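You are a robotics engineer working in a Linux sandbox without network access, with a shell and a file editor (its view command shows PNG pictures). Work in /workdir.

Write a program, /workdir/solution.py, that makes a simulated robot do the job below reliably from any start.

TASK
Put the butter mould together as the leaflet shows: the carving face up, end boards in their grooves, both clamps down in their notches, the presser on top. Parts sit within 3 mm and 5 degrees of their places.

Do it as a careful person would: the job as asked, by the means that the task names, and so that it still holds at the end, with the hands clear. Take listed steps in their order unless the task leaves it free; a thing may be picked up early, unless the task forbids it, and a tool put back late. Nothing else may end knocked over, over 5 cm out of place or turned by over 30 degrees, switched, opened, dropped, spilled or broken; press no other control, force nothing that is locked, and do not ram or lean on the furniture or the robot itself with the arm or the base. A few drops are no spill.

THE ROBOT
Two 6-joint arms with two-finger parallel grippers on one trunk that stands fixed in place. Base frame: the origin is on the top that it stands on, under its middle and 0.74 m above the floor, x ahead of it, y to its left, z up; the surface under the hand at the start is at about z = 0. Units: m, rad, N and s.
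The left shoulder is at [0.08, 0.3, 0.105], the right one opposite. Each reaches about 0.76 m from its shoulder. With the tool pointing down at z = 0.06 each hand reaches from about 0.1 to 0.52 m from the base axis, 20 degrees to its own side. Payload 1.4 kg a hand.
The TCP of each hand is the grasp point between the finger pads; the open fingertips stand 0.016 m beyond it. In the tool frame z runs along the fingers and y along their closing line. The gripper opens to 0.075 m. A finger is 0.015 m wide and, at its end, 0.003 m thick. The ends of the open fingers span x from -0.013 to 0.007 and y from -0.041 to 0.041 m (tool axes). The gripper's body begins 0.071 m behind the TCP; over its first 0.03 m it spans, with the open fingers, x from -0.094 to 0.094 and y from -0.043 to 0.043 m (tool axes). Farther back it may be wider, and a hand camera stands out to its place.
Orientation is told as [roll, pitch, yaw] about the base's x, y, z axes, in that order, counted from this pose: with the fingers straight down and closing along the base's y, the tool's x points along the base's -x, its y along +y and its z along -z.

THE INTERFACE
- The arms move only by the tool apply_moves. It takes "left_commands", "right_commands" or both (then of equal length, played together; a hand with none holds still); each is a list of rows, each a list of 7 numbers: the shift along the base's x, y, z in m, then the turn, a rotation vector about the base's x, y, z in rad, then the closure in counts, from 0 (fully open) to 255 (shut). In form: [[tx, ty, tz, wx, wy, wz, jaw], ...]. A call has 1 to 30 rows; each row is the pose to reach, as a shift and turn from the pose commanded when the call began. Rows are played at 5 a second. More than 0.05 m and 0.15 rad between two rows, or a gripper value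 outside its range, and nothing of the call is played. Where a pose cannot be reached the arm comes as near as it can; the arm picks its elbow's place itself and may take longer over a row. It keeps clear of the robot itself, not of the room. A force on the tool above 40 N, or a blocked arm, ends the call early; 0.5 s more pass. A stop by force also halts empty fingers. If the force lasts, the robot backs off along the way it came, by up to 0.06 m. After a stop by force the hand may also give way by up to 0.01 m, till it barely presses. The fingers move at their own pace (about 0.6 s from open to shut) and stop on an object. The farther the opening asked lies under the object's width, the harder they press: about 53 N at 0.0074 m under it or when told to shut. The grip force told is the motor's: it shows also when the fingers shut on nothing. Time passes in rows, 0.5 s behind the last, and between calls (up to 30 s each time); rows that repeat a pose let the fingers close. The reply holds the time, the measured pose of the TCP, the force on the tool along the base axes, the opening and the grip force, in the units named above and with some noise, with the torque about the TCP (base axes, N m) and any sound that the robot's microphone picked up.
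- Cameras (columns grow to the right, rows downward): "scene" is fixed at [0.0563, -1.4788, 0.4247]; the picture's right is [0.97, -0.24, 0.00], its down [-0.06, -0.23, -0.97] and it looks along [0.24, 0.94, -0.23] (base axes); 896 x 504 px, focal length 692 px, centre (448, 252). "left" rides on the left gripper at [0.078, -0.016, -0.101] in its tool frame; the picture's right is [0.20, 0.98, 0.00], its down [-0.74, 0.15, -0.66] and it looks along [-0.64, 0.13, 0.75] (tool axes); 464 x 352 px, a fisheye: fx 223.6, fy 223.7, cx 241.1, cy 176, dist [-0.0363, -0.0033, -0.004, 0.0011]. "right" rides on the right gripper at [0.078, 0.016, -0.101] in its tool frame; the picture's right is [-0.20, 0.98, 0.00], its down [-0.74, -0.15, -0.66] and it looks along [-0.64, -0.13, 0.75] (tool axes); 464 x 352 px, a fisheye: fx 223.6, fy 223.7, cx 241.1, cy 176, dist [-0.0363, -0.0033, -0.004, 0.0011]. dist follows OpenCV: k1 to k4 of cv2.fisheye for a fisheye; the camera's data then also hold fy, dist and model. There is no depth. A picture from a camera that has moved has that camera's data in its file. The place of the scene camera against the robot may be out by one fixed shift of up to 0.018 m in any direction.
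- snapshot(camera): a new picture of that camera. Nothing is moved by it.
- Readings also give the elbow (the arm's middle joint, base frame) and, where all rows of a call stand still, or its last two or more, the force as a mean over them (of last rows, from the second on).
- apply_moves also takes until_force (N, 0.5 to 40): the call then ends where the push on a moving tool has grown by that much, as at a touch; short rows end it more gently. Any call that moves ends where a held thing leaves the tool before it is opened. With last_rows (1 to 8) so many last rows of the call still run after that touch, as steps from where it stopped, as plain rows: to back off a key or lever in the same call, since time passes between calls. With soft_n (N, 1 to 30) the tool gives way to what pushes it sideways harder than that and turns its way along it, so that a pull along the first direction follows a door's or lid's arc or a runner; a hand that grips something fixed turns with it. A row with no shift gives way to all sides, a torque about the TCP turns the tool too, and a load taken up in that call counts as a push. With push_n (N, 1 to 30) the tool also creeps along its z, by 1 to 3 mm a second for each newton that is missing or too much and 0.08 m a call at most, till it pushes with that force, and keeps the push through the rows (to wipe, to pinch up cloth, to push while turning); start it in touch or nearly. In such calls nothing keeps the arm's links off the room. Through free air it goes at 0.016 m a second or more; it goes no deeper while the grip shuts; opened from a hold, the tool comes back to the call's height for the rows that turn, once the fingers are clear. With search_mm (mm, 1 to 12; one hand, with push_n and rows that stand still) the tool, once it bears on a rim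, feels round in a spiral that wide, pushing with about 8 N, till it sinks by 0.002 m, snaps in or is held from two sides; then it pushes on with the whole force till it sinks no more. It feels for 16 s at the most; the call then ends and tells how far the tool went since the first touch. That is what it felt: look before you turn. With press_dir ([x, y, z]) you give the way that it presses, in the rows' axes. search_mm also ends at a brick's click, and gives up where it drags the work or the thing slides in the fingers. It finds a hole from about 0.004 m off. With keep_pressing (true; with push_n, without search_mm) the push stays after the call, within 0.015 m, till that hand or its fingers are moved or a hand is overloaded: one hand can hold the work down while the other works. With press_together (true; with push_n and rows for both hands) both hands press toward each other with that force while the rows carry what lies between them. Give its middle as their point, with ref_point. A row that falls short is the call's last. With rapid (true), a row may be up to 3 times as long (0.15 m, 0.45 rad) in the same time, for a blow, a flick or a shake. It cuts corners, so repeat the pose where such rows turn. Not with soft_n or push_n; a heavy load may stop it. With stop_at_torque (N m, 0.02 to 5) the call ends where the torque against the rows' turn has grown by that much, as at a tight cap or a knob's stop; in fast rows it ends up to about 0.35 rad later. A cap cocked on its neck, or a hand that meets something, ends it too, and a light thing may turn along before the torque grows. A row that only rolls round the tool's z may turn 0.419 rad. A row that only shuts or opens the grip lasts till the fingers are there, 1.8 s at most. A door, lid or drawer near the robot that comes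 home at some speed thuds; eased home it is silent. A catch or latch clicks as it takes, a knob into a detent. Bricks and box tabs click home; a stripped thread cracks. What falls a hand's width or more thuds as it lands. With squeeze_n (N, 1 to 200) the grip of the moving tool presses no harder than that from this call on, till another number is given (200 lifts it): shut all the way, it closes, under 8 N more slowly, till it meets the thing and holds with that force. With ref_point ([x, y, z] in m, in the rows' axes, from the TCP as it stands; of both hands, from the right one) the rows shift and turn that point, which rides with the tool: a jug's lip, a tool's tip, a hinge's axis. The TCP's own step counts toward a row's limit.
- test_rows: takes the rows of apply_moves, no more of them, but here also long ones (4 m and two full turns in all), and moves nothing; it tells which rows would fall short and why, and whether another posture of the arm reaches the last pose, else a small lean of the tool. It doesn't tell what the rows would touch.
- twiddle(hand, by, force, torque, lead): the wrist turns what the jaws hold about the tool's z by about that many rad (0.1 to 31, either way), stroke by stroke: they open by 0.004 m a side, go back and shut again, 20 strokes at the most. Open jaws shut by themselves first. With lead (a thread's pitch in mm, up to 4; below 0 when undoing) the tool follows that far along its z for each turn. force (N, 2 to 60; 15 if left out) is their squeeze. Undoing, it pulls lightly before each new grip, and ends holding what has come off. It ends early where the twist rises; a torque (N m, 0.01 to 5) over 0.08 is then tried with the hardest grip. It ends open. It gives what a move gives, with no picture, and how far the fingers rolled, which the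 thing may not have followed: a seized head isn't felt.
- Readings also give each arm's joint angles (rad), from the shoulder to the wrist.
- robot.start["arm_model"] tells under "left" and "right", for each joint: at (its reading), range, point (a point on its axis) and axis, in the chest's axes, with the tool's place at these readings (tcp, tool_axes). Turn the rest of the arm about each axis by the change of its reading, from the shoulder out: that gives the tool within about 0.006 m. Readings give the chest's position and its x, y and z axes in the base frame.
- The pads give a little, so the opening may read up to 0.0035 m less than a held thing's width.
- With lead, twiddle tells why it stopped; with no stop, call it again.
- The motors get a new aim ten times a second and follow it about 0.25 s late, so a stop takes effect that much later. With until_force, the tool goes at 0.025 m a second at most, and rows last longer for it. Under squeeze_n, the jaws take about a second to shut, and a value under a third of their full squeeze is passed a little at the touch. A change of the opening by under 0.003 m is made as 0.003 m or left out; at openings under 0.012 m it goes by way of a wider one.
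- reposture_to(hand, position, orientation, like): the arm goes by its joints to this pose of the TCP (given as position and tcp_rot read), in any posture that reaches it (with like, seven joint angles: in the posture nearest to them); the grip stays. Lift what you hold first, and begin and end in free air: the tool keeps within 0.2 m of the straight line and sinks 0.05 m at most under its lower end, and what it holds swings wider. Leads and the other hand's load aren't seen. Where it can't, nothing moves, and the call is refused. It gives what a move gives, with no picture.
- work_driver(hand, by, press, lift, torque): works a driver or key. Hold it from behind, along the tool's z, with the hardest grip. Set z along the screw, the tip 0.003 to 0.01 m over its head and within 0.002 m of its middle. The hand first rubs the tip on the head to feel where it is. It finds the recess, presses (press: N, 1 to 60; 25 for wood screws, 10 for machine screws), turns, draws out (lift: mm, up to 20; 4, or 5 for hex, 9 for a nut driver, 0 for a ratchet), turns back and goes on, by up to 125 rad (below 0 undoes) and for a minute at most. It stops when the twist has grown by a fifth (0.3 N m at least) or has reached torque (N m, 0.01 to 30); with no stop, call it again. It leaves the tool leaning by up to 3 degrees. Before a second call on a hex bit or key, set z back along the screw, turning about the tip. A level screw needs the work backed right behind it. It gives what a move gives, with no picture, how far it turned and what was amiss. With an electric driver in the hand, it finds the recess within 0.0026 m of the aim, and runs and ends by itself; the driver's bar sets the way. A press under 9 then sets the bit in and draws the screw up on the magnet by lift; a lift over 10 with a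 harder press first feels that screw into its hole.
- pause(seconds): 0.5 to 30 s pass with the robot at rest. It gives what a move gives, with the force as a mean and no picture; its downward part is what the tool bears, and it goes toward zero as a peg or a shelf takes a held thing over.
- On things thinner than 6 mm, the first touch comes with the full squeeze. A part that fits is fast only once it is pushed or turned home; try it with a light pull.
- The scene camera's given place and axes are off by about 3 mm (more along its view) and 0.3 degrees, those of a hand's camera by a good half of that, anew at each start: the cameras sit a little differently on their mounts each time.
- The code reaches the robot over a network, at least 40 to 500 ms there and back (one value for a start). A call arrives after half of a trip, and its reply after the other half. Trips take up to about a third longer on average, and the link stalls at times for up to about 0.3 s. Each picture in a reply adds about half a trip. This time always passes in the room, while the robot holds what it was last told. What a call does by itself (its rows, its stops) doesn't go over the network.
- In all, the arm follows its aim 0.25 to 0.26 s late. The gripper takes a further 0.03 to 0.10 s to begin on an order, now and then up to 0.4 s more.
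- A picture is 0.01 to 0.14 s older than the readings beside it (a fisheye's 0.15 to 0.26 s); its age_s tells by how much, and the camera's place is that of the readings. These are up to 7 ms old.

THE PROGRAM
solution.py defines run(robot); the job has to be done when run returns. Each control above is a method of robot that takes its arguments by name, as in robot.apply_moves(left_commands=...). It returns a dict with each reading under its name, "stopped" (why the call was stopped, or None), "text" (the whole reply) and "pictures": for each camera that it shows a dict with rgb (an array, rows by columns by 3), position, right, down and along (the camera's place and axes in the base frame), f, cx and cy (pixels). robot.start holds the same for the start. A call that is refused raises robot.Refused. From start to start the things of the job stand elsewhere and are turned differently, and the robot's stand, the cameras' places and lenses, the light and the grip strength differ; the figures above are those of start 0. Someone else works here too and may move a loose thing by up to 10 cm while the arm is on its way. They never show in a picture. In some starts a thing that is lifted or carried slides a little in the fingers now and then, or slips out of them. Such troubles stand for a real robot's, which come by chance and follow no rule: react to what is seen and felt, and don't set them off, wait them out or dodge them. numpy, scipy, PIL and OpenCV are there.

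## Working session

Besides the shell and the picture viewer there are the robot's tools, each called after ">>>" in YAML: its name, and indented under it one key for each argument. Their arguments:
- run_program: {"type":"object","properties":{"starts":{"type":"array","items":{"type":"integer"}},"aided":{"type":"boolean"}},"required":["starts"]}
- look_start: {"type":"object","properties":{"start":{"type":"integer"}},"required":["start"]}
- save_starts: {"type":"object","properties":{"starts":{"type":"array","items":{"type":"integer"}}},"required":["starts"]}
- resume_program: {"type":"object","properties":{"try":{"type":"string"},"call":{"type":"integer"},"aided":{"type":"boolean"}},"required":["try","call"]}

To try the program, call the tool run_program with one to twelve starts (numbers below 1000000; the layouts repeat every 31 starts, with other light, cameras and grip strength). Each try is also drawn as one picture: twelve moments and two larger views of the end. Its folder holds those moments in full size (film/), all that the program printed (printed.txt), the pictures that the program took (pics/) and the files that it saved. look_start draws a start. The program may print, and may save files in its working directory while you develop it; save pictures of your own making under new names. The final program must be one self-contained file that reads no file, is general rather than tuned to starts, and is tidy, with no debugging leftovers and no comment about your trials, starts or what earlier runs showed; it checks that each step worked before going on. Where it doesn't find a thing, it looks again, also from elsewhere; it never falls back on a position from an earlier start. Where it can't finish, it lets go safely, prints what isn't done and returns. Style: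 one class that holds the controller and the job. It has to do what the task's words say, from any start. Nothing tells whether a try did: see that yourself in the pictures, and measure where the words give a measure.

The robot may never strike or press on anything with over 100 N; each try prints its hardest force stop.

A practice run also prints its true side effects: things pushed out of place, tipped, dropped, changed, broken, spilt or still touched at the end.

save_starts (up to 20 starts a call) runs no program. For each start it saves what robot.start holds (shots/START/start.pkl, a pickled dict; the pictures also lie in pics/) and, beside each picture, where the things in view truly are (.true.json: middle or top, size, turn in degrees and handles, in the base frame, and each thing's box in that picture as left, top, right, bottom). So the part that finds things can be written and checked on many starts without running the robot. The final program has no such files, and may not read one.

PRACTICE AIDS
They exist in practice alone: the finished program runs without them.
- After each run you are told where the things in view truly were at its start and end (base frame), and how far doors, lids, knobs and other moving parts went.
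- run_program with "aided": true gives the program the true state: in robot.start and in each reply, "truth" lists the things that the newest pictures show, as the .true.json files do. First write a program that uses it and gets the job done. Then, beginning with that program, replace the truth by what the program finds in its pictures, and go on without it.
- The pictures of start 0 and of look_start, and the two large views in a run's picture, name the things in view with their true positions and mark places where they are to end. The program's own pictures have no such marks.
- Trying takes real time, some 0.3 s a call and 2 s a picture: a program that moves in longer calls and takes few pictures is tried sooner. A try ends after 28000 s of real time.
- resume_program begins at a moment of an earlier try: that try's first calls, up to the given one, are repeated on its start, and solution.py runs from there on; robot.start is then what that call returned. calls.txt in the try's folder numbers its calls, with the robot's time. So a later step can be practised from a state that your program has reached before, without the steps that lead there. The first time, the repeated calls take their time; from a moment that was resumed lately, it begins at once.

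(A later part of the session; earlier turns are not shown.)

View /workdir/v/a.png

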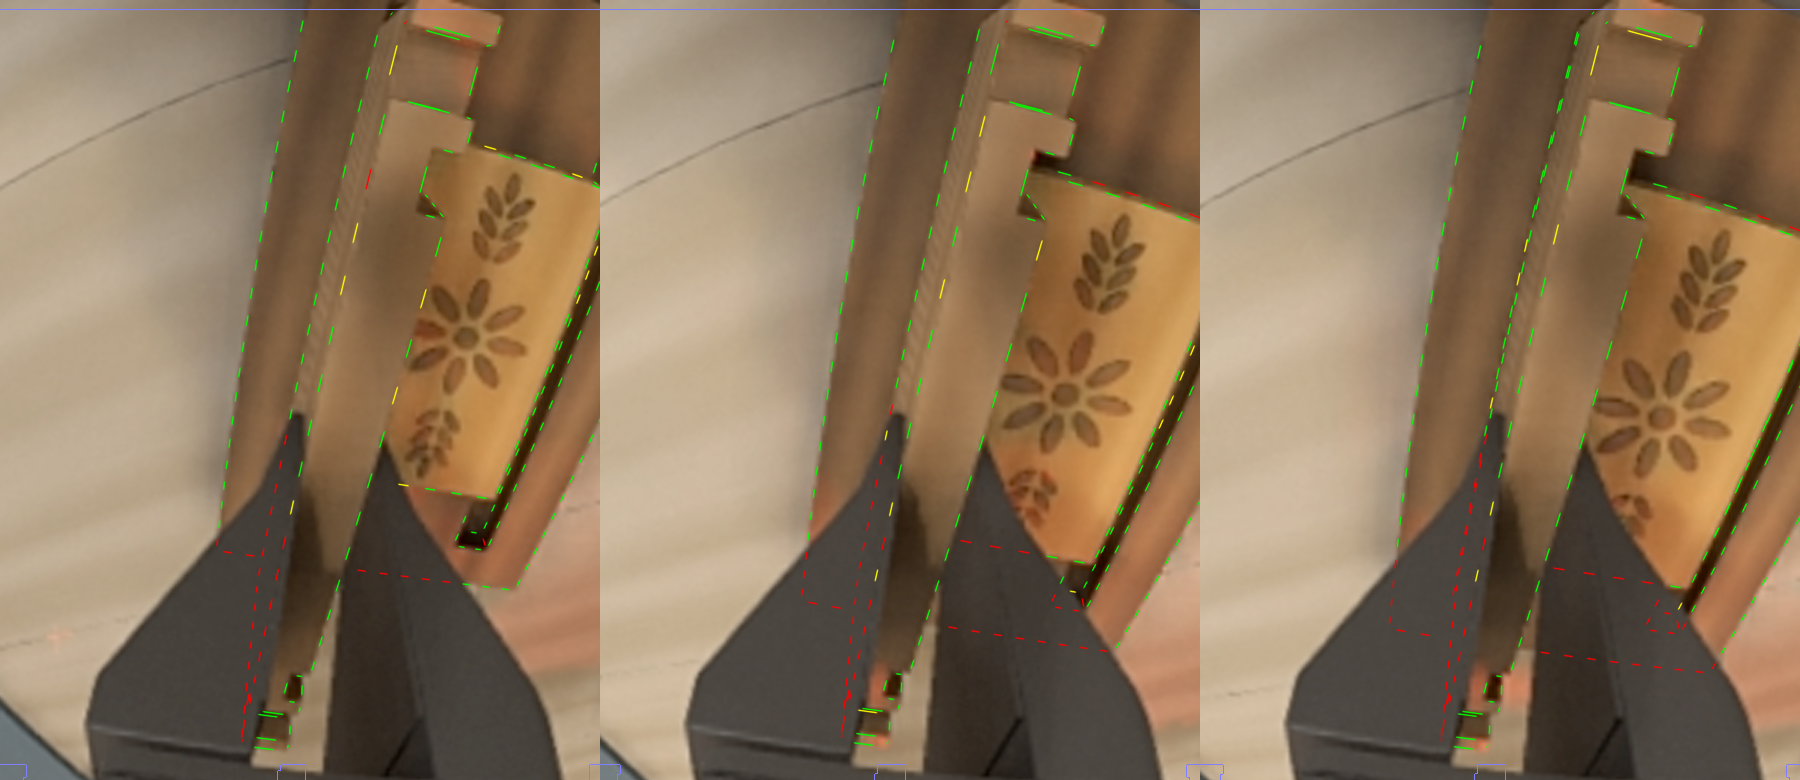

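```bash
cd /workdir && wc -l src/*.py && cat mk.sh && cat src/kin.py src/model.py
```

```text
  361 src/ctl.py
   74 src/dev.py
   32 src/exp1.py
   16 src/exp2.py
   34 src/exp3.py
   39 src/exp4.py
   44 src/exp5.py
  242 src/job.py
  125 src/kin.py
  111 src/model.py
  205 src/vis.py
 1283 total
#!/bin/bash
cd /workdir; f=""; for n in "$@"; do f="$f src/$n.py"; done; cat $f > solution.py; python3 -c "import ast;ast.parse(open('solution.py').read())"
"""Puts the butter mould together: print plate, sides, end boards, clamps, presser.

The hand cameras find every part by fitting its edges, and the same fits calibrate the soft arms.
Lengths are in metres and angles in radians unless said otherwise; poses are 4 x 4 matrices.
"""
from itertools import product
from types import SimpleNamespace

import cv2
import numpy as np
from scipy.spatial.transform import Rotation

SIGN = {"left": 1.0, "right": -1.0}
OTHER = {"left": "right", "right": "left"}
JOINT_LOW = np.array([-2.58, -1.535, 0.035, -1.535, 0.035, -2.059])
JOINT_HIGH = np.array([2.58, 2.059, 3.054, 1.535, 3.106, 2.059])
FRICTION = np.radians([0.2, 0.65, 0.5, 0.38, 0.22, 0.33])
TOOL_DOWN = np.diag([-1.0, 1.0, -1.0, 1.0])
FULL_OPEN = 0.075
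FINGERTIP = 0.016
# Spread of an arm's errors: foot (shift, turn), joint zeros, sag under gravity, camera mount (shift, turn).
ARM_ERRORS = np.r_[[0.012] * 3, [0.02] * 3, [0.045] * 6, [0.008] * 4, [0.0018] * 3, [0.005] * 3]


def pose(shift=(0, 0, 0), turn=(0, 0, 0)):
    """Poses from shifts and rotation vectors."""
    shift, turn = np.broadcast_arrays(np.asarray(shift, float), np.asarray(turn, float))
    T = np.zeros(shift.shape[:-1] + (4, 4))
    T[..., :3, :3] = Rotation.from_rotvec(turn.reshape(-1, 3).copy()).as_matrix().reshape(turn.shape + (3,))
    T[..., :3, 3], T[..., 3, 3] = shift, 1
    return T


def twist(t):
    return pose(t[..., :3], t[..., 3:])


def untwist(T):
    turn = Rotation.from_matrix(T[..., :3, :3].reshape(-1, 3, 3)).as_rotvec().reshape(T.shape[:-2] + (3,))
    return np.concatenate([T[..., :3, 3], turn], -1)


def flat(x, y, z, yaw):
    return pose((x, y, z), (0, 0, yaw))


def raised(T, height):
    return pose((0, 0, height)) @ T


def inv(T):
    return np.linalg.inv(T)


def apply(T, points):
    return np.asarray(points) @ T[..., :3, :3].swapaxes(-1, -2) + T[..., None, :3, 3]


def yaw_of(T):
    return np.arctan2(T[1, 0], T[0, 0])


def norm(v):
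    return np.linalg.norm(v, axis=-1)


def forward(hand, q):
    """The frames of the six joints (turn, shoulder, elbow, pitch, swing, roll) and, last, of the tool."""
    links = ((0.06, 0.3 * SIGN[hand], 0.105), (0.02, 0, 0), (0, 0, 0.264), (-0.06, 0, 0.245), (0, 0, 0.074), (0, 0, 0))
    axes = np.array([(0, 0, 1), (0, 1, 0), (0, 1, 0), (0, 1, 0), (-1, 0, 0), (0, 0, 1)])
    steps = pose(links, (q - (0, 0, 0, 0, np.pi / 2, 0))[..., None] * axes)
    frames = [steps[..., 0, :, :]]
    for k in range(1, 6):
        frames.append(frames[-1] @ steps[..., k, :, :])
    return frames + [frames[-1] @ pose((0.044, 0, 0.1663))]


def joints(hand, T):
    """Joint angles for tool poses; out of reach, the elbow is straight."""
    x, z = T[..., :3, 0], T[..., :3, 2]
    w = T[..., :3, 3] - 0.044 * x - 0.1663 * z - (0.06, 0.3 * SIGN[hand], 0.105)
    turn = np.arctan2(w[..., 1], w[..., 0])
    c, s = np.cos(turn), np.sin(turn)
    swing = np.arcsin(np.clip(z[..., 1] * c - z[..., 0] * s, -1, 1))
    phi = np.arctan2(z[..., 0] * c + z[..., 1] * s, z[..., 2]) % (2 * np.pi)
    r = np.hypot(w[..., 0], w[..., 1]) - 0.02 - 0.074 * np.sin(phi)
    h = w[..., 2] - 0.074 * np.cos(phi)
    upper, fore = 0.264, np.hypot(0.06, 0.245)
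    bend = np.arccos(np.clip((r * r + h * h - upper ** 2 - fore ** 2) / (2 * upper * fore), -1, 1))
    shoulder = np.arctan2(r, h) - np.arctan2(fore * np.sin(bend), upper + fore * np.cos(bend))
    elbow = bend + np.arctan2(0.06, 0.245)
    x0 = np.stack([c * np.cos(phi), s * np.cos(phi), -np.sin(phi)], -1)
    roll = np.arctan2((np.cross(x0, x) * z).sum(-1), (x0 * x).sum(-1))
    return np.stack([turn, shoulder, elbow, phi - shoulder - elbow, np.pi / 2 + swing, roll], -1)


def margin(q):
    """How far joint angles stay from their limits and from a stretched arm."""
    return np.minimum(np.minimum(q - JOINT_LOW, JOINT_HIGH - q).min(-1), (q[..., 2] - 0.5) * 0.5)


def skew(q, errors):
    """What the joints of an arm with these errors truly add to their readings q."""
    upper = 0.264 * np.sin(q[..., 1])
    fore = 0.252 * np.sin(q[..., 1] + q[..., 2] - 0.24)
    phi = q[..., 1:4].sum(-1)
    wrist = np.sin(phi) * (0.074 + 0.05 * np.sin(q[..., 4]))
    loads = (27 * upper + 16 * fore + 11 * wrist, 16 * fore + 11 * wrist, 11 * wrist, 0.55 * np.cos(q[..., 4]) * np.cos(phi))
    sag = np.stack(loads, -1) * errors[..., 12:16]
    return errors[..., 6:12] + np.pad(sag, [(0, 0)] * (sag.ndim - 1) + [(1, 1)])


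def footing(hand, errors):
    """How an arm with these errors is displaced as a whole."""
    foot = pose((0.06, 0.3 * SIGN[hand], 0))
    return foot @ twist(errors[..., :6]) @ inv(foot)


def read_joints(reply, hand):
    """The joint angles in a reply, averaged with those that its tool pose implies."""
    T = pose(reply[hand + "_position"], Rotation.from_euler("xyz", reply[hand + "_tcp_rot"]).as_rotvec()) @ TOOL_DOWN
    s = SIGN[hand]
    q = np.array(reply[hand + "_joint angles"])[[0, 1, 3, 4, 5, 6]] * (-s, 1, 1, 1, s, -s) + (0, 0, 0, 0, np.pi / 2 * (1 - s), 0)
    implied = joints(hand, T)
    return (q + implied) / 2 if np.abs(q - implied).max() < 0.01 else q


def solid(blocks, cuts=(), tone=1.0, plain=(), piece=9.0):
    """A shape made of blocks (x0, x1, y0, y1, z0, z1 in mm): its boxes and short pieces of its edges."""
    blocks = np.array(blocks, float).reshape(-1, 3, 2)
    cuts = np.array(cuts, float).reshape(-1, 3, 2)
    grid = [np.unique(np.concatenate([blocks, cuts])[:, a]) for a in range(3)]
    cells = np.stack(np.meshgrid(*[(g[1:] + g[:-1]) / 2 for g in grid], indexing="ij"), -1)

    def inside(bs):
        return ((cells[..., None, :] > bs[:, :, 0]) & (cells[..., None, :] < bs[:, :, 1])).all(-1).any(-1)

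    full = inside(blocks) & ~inside(cuts)
    boxes, left = list(np.array(plain, float).reshape(-1, 3, 2)), full.copy()
    while left.any():
        span = [[i, i + 1] for i in np.argwhere(left)[0]]
        for a in range(3):
            for end, step in ((1, 1), (0, -1)):
                while 0 <= span[a][end] + step <= full.shape[a]:
                    span[a][end] += step
                    if not full[tuple(slice(*s) for s in span)].all():
                        span[a][end] -= step
                        break
        left[tuple(slice(*s) for s in span)] = False
        boxes.append(np.array([grid[a][span[a]] for a in range(3)]))
    edges = []
    for a in range(3):
        b, c = [k for k in range(3) if k != a]
        f = np.pad(full, 1).transpose(a, b, c).astype(int)
        sharp = (f[:, 1:, 1:] + f[:, :-1, 1:] + f[:, 1:, :-1] + f[:, :-1, :-1]) % 2
        for j, k in np.argwhere(sharp.any(0)):
            for i0, i1 in np.flatnonzero(np.diff(sharp[:, j, k])).reshape(-1, 2):
                e = np.zeros((2, 3))
                e[:, a], e[:, b], e[:, c] = grid[a][[i0, i1]], grid[b][j], grid[c][k]
                edges.append(e)
    mid, half = [], []
    for p, q in edges:
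        length = np.linalg.norm(q - p)
        n = max(1, round(length / piece))
        for i in range(n):
            mid.append(p + (q - p) * (i + 0.5) / n)
            half.append((q - p) / length * max(length / n / 2 - 1.2, 0.6))
    boxes, mid = np.array(boxes) / 1000, np.array(mid) / 1000
    corners = np.array(list(product(*zip(boxes[..., 0].min(0), boxes[..., 1].max(0)))))
    skin = np.concatenate([np.array(edges).reshape(-1, 3) / 1000, mid])
    skin = skin[np.unique(np.round(skin / 0.012 + 0.01), axis=0, return_index=True)[1]]
    return dict(boxes=boxes, mid=mid, half=np.array(half) / 1000, corners=corners, skin=skin, tone=tone)


def centred(lx, ly, z0, z1, x=0.0, y=0.0):
    return (x - lx / 2, x + lx / 2, y - ly / 2, y + ly / 2, z0, z1)


G = dict(base_z0=2, base_l=220, base_w=124, base_h=22, boss_l=60, boss_w=20, boss_h=4, slot_l=181, slot_w=14, slot_y=34.5, slot_d=10,
         side_l=180, side_t=13, side_h=68, gr_x=60.2, gr_w=11, gr_d=5, no_x=78.25, no_w=13, no_d=8,
         end_l=65, end_t=10, end_h=58, cl_l=105, cl_t=12, cl_h=52, cl_in=83, cl_bar=20,
         pl_l=109, pl_w=55, pl_h=16, pr_l=132, pr_w=82, pr_z0=12, pr_z1=20, pg_l=108, pg_w=54, tr_l=270, tr_w=280, tr_h=8)


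def shapes(g):
    from types import SimpleNamespace
    g = SimpleNamespace(**g)
    return dict(
        base=solid([centred(g.base_l, g.base_w, g.base_z0, g.base_h)],
                   [centred(g.slot_l, g.slot_w, g.base_h - g.slot_d, g.base_h, y=s * g.slot_y) for s in (1, -1)], plain=[centred(60, 20, 22, 28)]),
        side=solid([centred(g.side_l, g.side_t, 0, g.side_h)],
                   [centred(g.gr_w, 2 * g.gr_d, 0, g.side_h, s * g.gr_x, g.side_t / 2) for s in (1, -1)]
                   + [centred(g.no_w, g.side_t, g.side_h - g.no_d, g.side_h, s * g.no_x) for s in (1, -1)]),
        end=solid([centred(g.end_l, g.end_t, 0, g.end_h)]),
        clamp=solid([centred(g.cl_l, g.cl_t, 0, g.cl_h)], [centred(g.cl_in, g.cl_t, 0, g.cl_h - g.cl_bar)]),
        plate=solid([centred(g.pl_l, g.pl_w, 0, g.pl_h)]),
        presser=solid([centred(g.pg_l, g.pg_w, 0, g.pr_z1), centred(g.pr_l, g.pr_w, g.pr_z0, g.pr_z1)],
                      plain=[centred(26, 26, g.pr_z1, 60)]),
        rack=solid([centred(g.tr_l, g.tr_w, 0, g.tr_h)], tone=-1.0, piece=20.0,
                   plain=[centred(104, 24, 8, 17, y=y) for y in (-95, -25)] + [centred(44, 21, 8, 17, x, 55) for x in (-58, 58)]),
        tray=solid([centred(g.tr_l, g.tr_w, 0, g.tr_h)], tone=-1.0, piece=20.0,
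                   plain=[centred(14, 23, 8, 15, x, -100) for x in (-113, -19, 19, 113)]))


SHAPES = shapes(G)

LANDMARKS = ("base", "rack", "tray")
# The table, the robot's trunk and its arms' feet; in the tray's frame, the leaflet behind it and the cloth at its side.
FIXTURES = np.array([(-1000, 2000, -2000, 2000, -100, 0), (-100, 55, -60, 60, 0, 600), (10, 110, 250, 350, 0, 150),
                     (10, 110, -350, -250, 0, 150)]).reshape(-1, 3, 2) / 1000
BESIDE_TRAY = np.array([(-150, 300, 148 + 25 * k, 400, 0, 45 * (k + 1)) for k in range(6)]
                       + [(165 + 25 * k, 400, -190, 80, 0, 42 * (k + 1)) for k in range(3)]).reshape(-1, 3, 2) / 1000
# How far a thing may be from where it is believed to be: one-sigma shifts, and turns in degrees, in its own frame.
LOOSE = ((0.002, 0.002, 0.001), (1, 1, 1.5))
FLAT = ((0.003, 0.003, 0), (0, 0, 1.5))
IN_HOLDER = ((0.0015, 0.0005, 0.0002), (1, 0.2, 0.5))
IN_SEAT = ((0.0005, 0.0005, 0.0003), (0.8, 0.2, 0.3))
IN_HAND = ((0.0007, 0.001, 0.0007), (0.5, 0.5, 0.5))
SLID = ((0.004, 0.001, 0.01), (0.5, 5, 0.5))

# Per part: height of its top, how deep the fingertips go, width gripped, openings to come and to leave with,
# and how far above its seat it first meets the mould.
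PARTS = dict(
    base=SimpleNamespace(top=0.022, depth=0.008, width=0.055, come=0.066, leave=0.065, entry=0.0),
    plate=SimpleNamespace(top=0.016, depth=0.0145, width=0.055, come=0.069, leave=0.069, entry=0.007),
    side=SimpleNamespace(top=0.068, depth=0.036, width=0.013, come=0.036, leave=0.030, entry=0.010),
    end=SimpleNamespace(top=0.058, depth=0.034, width=0.010, come=0.034, leave=0.028, entry=0.058),
    clamp=SimpleNamespace(top=0.052, depth=0.020, width=0.012, come=0.034, leave=0.019, entry=0.040),
    presser=SimpleNamespace(top=0.060, depth=0.026, width=0.027, come=0.055, leave=0.055, entry=0.012))
# The leaflet's steps: each part and its places in the base's frame.
STEPS = (("plate", [flat(0, 0, 0.022, 0)]),
         ("side", [flat(0, -0.0345, 0.012, 0), flat(0, 0.0345, 0.012, np.pi)]),
         ("end", [flat(x, 0, 0.022, np.pi / 2) for x in (0.0602, -0.0602)]),
         ("clamp", [flat(x, 0, 0.040, np.pi / 2) for x in (0.07825, -0.07825)]),
         ("presser", [flat(0, 0, 0.068, 0)]))
HALF_TURN = flat(0, 0, 0, np.pi)
```

```bash
cd /workdir && cat src/vis.py
```

```text
def project(pic, P):
    """Pixels of points given in a hand camera's frame."""
    r = np.maximum(np.hypot(P[..., 0], P[..., 1]), 1e-9)
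    a = np.arctan2(r, P[..., 2])
    a2, k = a * a, pic["dist"]
    s = a * (1 + a2 * (k[0] + a2 * (k[1] + a2 * (k[2] + a2 * k[3])))) / r
    return np.stack([pic["f"] * s * P[..., 0] + pic["cx"], pic["fy"] * s * P[..., 1] + pic["cy"]], -1)


def rays(pic, uv):
    """Unit rays of pixels in a hand camera's frame."""
    x, y = (uv[..., 0] - pic["cx"]) / pic["f"], (uv[..., 1] - pic["cy"]) / pic["fy"]
    d = np.maximum(np.hypot(x, y), 1e-9)
    a, k = d, pic["dist"]
    for _ in range(6):
        a2 = a * a
        a = d / (1 + a2 * (k[0] + a2 * (k[1] + a2 * (k[2] + a2 * k[3]))))
    s = np.sin(a) / d
    return np.stack([x * s, y * s, np.cos(a)], -1)


def camera_pose(pic):
    return pose(pic["position"], Rotation.from_matrix(np.array([pic["right"], pic["down"], pic["along"]]).T).as_rotvec())


def freedom(shift, turn, frame=np.eye(4)):
    """Columns of one-sigma twists: shifts along and turns (degrees) about the axes of a frame."""
    R, p = frame[:3, :3], frame[:3, 3]
    cols = [np.r_[R[:, a], 0, 0, 0] * s for a, s in enumerate(shift) if s]
    cols += [np.r_[np.cross(p, R[:, a]), R[:, a]] * np.radians(s) for a, s in enumerate(turn) if s]
    return np.array(cols).reshape(-1, 6).T


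def warmth(colour):
    """How much redder than blue colours are: most for wood, least for the trays."""
    return np.log((colour[..., 0].clip(0) + 6) / (colour[..., 2].clip(0) + 6))


def view_mask(pic, mount, width):
    """Pixels that show the room and not the fingers or the rim of the lens."""
    h, w = pic["rgb"].shape[:2]
    mask = np.zeros((h, w), np.uint8)
    cv2.circle(mask, (round(pic["cx"]), round(pic["cy"])), 228, 1, -1)
    mask[256:], mask[:2], mask[:, :2], mask[:, -2:] = 0, 0, 0, 0
    fingers = np.zeros((h, w), np.uint8)
    corners = np.array([(8, 0, 18), (8, 5, 18), (-9, 0, 18), (-9, 5, 18), (8, 0, -75), (8, 29, -75), (8, 29, -52), (-65, 0, -55), (-65, 8, -55)]) / 1000
    t = np.linspace(0, 1, 5)[:, None, None, None]
    hull = (corners[:, None] * t + corners[None] * (1 - t)).reshape(-1, 3)
    for s in (1, -1):
        uv = project(pic, apply(inv(mount), (hull + (0, width / 2, 0)) * (1, s, 1)))
        cv2.fillConvexPoly(mask, cv2.convexHull(np.round(uv).astype(np.int32)), 1)
    core = cv2.erode(fingers, np.ones((1, 29), np.uint8))
    smooth = cv2.blur(pic["rgb"].astype(np.float32), (3, 3))
    warm, light = warmth(smooth), smooth.sum(-1)
    plain = core & mask > 0
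    other = (warm > np.median(warm[plain]) + 0.35) | (light > 2 * np.median(light[plain]))
    return cv2.erode(mask & ~(core | fingers & ~other), np.ones((3, 3), np.uint8))


def cast(bodies, poses, directions):
    """Depth and index of the body that each camera ray meets first (-1 for none)."""
    depth, which = np.full(len(directions), np.inf), np.full(len(directions), -1)
    for i, (body, T) in enumerate(zip(bodies, poses)):
        d = directions @ T[:3, :3]
        d = np.where(np.abs(d) < 1e-9, 1e-9, d)
        ends = (SHAPES[body["kind"]]["boxes"] - inv(T)[:3, 3, None])[None] / d[:, None, :, None]
        enter = np.minimum(ends[..., 0], ends[..., 1]).max(-1)
        leave = np.maximum(ends[..., 0], ends[..., 1]).min(-1)
        hit = np.where((enter < leave) & (enter > 0), enter, np.inf).min(-1)
        which[hit < depth] = i
        depth = np.minimum(depth, hit)
    return depth, which


def seen_edges(view, bodies, poses):
    """The pieces of edge that the camera should see, with their pixels and normals."""
    pic, mask = view["pic"], view["mask"]
    used = [i for i, b in enumerate(bodies) if not b.get("hides")]
    owner = np.concatenate([np.full(len(SHAPES[bodies[i]["kind"]]["mid"]), i) for i in used])
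    index = np.concatenate([np.arange(len(SHAPES[bodies[i]["kind"]]["mid"])) for i in used])
    mid = np.concatenate([apply(poses[i], SHAPES[bodies[i]["kind"]]["mid"]) for i in used])
    half = np.concatenate([SHAPES[bodies[i]["kind"]]["half"] @ poses[i][:3, :3].T for i in used])
    P = mid[:, None] + half[:, None] * np.linspace(-1, 1, 5)[:, None]
    uv = project(pic, P)
    along = uv[:, -1] - uv[:, 0]
    length = np.linalg.norm(along, axis=1)
    px = np.clip(np.round(uv).astype(int), 0, np.array(mask.shape[::-1]) - 1)
    keep = np.flatnonzero(mask[px[..., 1], px[..., 0]].all(1) & (length > 1.2))
    ends = P[keep][:, ::2].reshape(-1, 3)
    far = np.linalg.norm(ends, axis=1)
    clear = cast(bodies, poses, ends / far[:, None])[0] > far - 0.0007
    keep = keep[clear.reshape(-1, 3).all(1)]
    normal = along[keep, ::-1] * (1, -1) / length[keep, None]
    uv = uv[keep]
    beside = uv[:, 2, None] + normal[:, None] * np.array([-2.5, 2.5])[:, None]
    tones = np.array([SHAPES[b["kind"]]["tone"] for b in bodies] + [0.0])
    tone = tones[cast(bodies, poses, rays(pic, beside.reshape(-1, 2)))[1]].reshape(-1, 2)
    gap = uv[None, :, 2] - uv[:, None, 2]
    across = np.abs((gap * normal[:, None]).sum(-1))
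    crowd = (across < 2.2) & ((normal @ normal.T) ** 2 > 0.9) & (norm(gap) < 0.7 * length[keep] + 2)
    mid, half = mid[keep], half[keep]
    line = np.linalg.norm(np.cross(mid[None] - mid[:, None], half[:, None]), axis=-1) < 4e-4 * np.linalg.norm(half, axis=1)[:, None]
    return dict(owner=owner[keep], index=index[keep], P=mid, uv=uv, normal=normal, step=np.sign(tone[:, 1] - tone[:, 0]),
                weight=np.minimum(length[keep] / 6, 1) * np.where((crowd & ~line).any(1), 0.25, 1.0))


def edge_peaks(view, edges, reach, count=5):
    """For each piece of edge, the offsets (pixels) and strengths of the sharpest steps across it."""
    n = len(edges["uv"])
    d = np.arange(-reach - 4, reach + 4.1, 0.5)
    at = (edges["uv"][:, :, None] + edges["normal"][:, None, None] * d[:, None]).astype(np.float32).reshape(n * 5, -1, 2)
    colour = cv2.remap(view["image"], at, None, cv2.INTER_CUBIC).reshape(n, 5, -1, 3).mean(1)
    valid = cv2.remap(view["mask"], at, None, cv2.INTER_NEAREST).reshape(n, 5, -1).all(1)[:, 8:-8]
    slope = colour[:, 3:] - colour[:, :-3]
    slope = (slope[:, 1:] + slope[:, :-1]) / 2
    size = np.linalg.norm(slope, axis=-1)
    here, before, after = size[:, 6:-6], size[:, 5:-7], size[:, 7:-5]
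    level = np.linalg.norm(colour[:, 8:-8], axis=-1) + 40
    sharp = np.maximum(here - np.minimum(size[:, :-12], size[:, 12:]), 0) / level
    strength = sharp ** 2 / (sharp ** 2 + 0.035 ** 2)
    warm = warmth(colour)
    rise = (warm[:, 12:-4] - warm[:, 4:-12]) * edges["step"][:, None]
    strength *= np.where(edges["step"][:, None] != 0, np.clip(rise / 0.2, 0.1, 1), 0.6)
    strength *= (here > before) & (here >= after) & valid
    offset = d[8:-8] + 0.25 * (after - before) / np.maximum(2 * here - before - after, 1e-6)
    best = np.argsort(-strength, 1)[:, :count]
    strength = np.take_along_axis(strength, best, 1)
    return np.where(strength > 0, np.take_along_axis(offset, best, 1), 0), strength


def fit(view, bodies, tries=80, rivals=4):
    """Fits the camera's pose and those of the bodies to the edges in a picture.

    view["C"] and each body's "T" are first guesses, and "free" holds their one-sigma twists.
    A body that is "held" has its pose in the camera's frame, the others in the room's.
    """
    frees = [view["free"]] + [b.get("free", np.zeros((6, 0))) for b in bodies]
    first = np.cumsum([0] + [f.shape[1] for f in frees])
    size = first[-1]
    rng = np.random.default_rng(0)

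    def place(u):
        moves = [twist(f @ u[a:b]) for f, a, b in zip(frees, first, first[1:])]
        C = view["C"] @ moves[0]
        own = [b["T"] @ m for b, m in zip(bodies, moves[1:])]
        return C, own, [T if b.get("held") else inv(C) @ T for b, T in zip(bodies, own)]

    def slopes(edges, poses):
        P, J = edges["P"], np.zeros((len(edges["P"]), size))
        g = np.stack([((project(view["pic"], P + e) - edges["uv"][:, 2]) * edges["normal"]).sum(1) for e in np.eye(3) * 1e-5], 1) / 1e-5
        for i, (b, T) in enumerate(zip(bodies, poses)):
            m = edges["owner"] == i
            own = g[m] @ T[:3, :3]
            J[m, first[i + 1]:first[i + 2]] = np.hstack([own, np.cross(apply(inv(T), P[m]), own)]) @ frees[i + 1]
            if not b.get("held"):
                J[m, :first[1]] = -np.hstack([g[m], np.cross(P[m], g[m])]) @ frees[0]
        return J

    def descend(u, reach, scatter, widths):
        """Fits from u and from starts scattered about it; returns all fits, their scores and what they rest on."""
        poses = place(u)[2]
        edges = seen_edges(view, bodies, poses)
        if len(edges["P"]) < 5:
            return None
        J = slopes(edges, poses)
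        spread = np.percentile(norm(J), 85)
        if reach is None:
            reach, widths = np.clip(2.5 * spread, 6, 36), np.geomspace(np.clip(spread / 2, 2, 6), 1.2, 7)
        else:
            scatter = min(1.0, scatter / spread)
        offset, strength = edge_peaks(view, edges, round(reach), 6 if reach > 10 else 3)
        U = u + scatter * rng.normal(size=(tries if scatter else 1, size))
        U[0] = u
        for s in widths:
            near = strength * np.exp(-0.5 * ((offset - ((U - u) @ J.T)[..., None]) / s) ** 2)
            total = near.sum(-1) + 1e-12
            w = edges["weight"] * total / (total + 0.25) / max(s, 0.7) ** 2
            H = (J.T * w[:, None]) @ J + np.eye(size)
            U = np.linalg.solve(H, ((w * ((near * offset).sum(-1) / total + J @ u)) @ J)[..., None])[..., 0]
        near = (strength * np.exp(-0.5 * ((offset - ((U - u) @ J.T)[..., None]) / 0.9) ** 2)).max(-1)
        score = (edges["weight"] * (np.log1p(near / 0.25) - 0.6)).sum(1) - 0.5 * (U ** 2).sum(1)
        order = np.argsort(-score)
        return dict(U=U[order], u=U[order[0]], score=score[order[0]], near=near[order[0]], H=H[order[0]], edges=edges, J=J)

    coarse = descend(np.zeros(size), None, 1.0, None)
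    if coarse is None:
        return None
    starts, fits = [], []
    for u in coarse["U"]:
        if len(starts) < rivals and all(np.percentile(np.abs(coarse["J"] @ (u - v)), 90) > 2.5 for v in starts):
            starts.append(u)
            found = descend(u, 10, 4, np.geomspace(2.5, 0.9, 6))
            fits.append(found and descend(found["u"], 4, 0, (1.2, 0.9, 0.7)))
    best = max(filter(None, fits), key=lambda found: found["score"], default=None)
    for _ in range(2):
        best = best and descend(best["u"], 4, 0, (0.7, 0.6, 0.6))
    if best is None:
        return None
    edges = best["edges"]
    cover = np.bincount(edges["owner"], edges["weight"], len(bodies))
    hits = np.bincount(edges["owner"], edges["weight"] * np.minimum(best["near"] / 0.4, 1), len(bodies))
    C, own, _ = place(best["u"])
    return dict(best, C=C, T=own, cover=cover, match=hits / np.maximum(cover, 1e-6), cov=inv(best["H"]), first=first)
```

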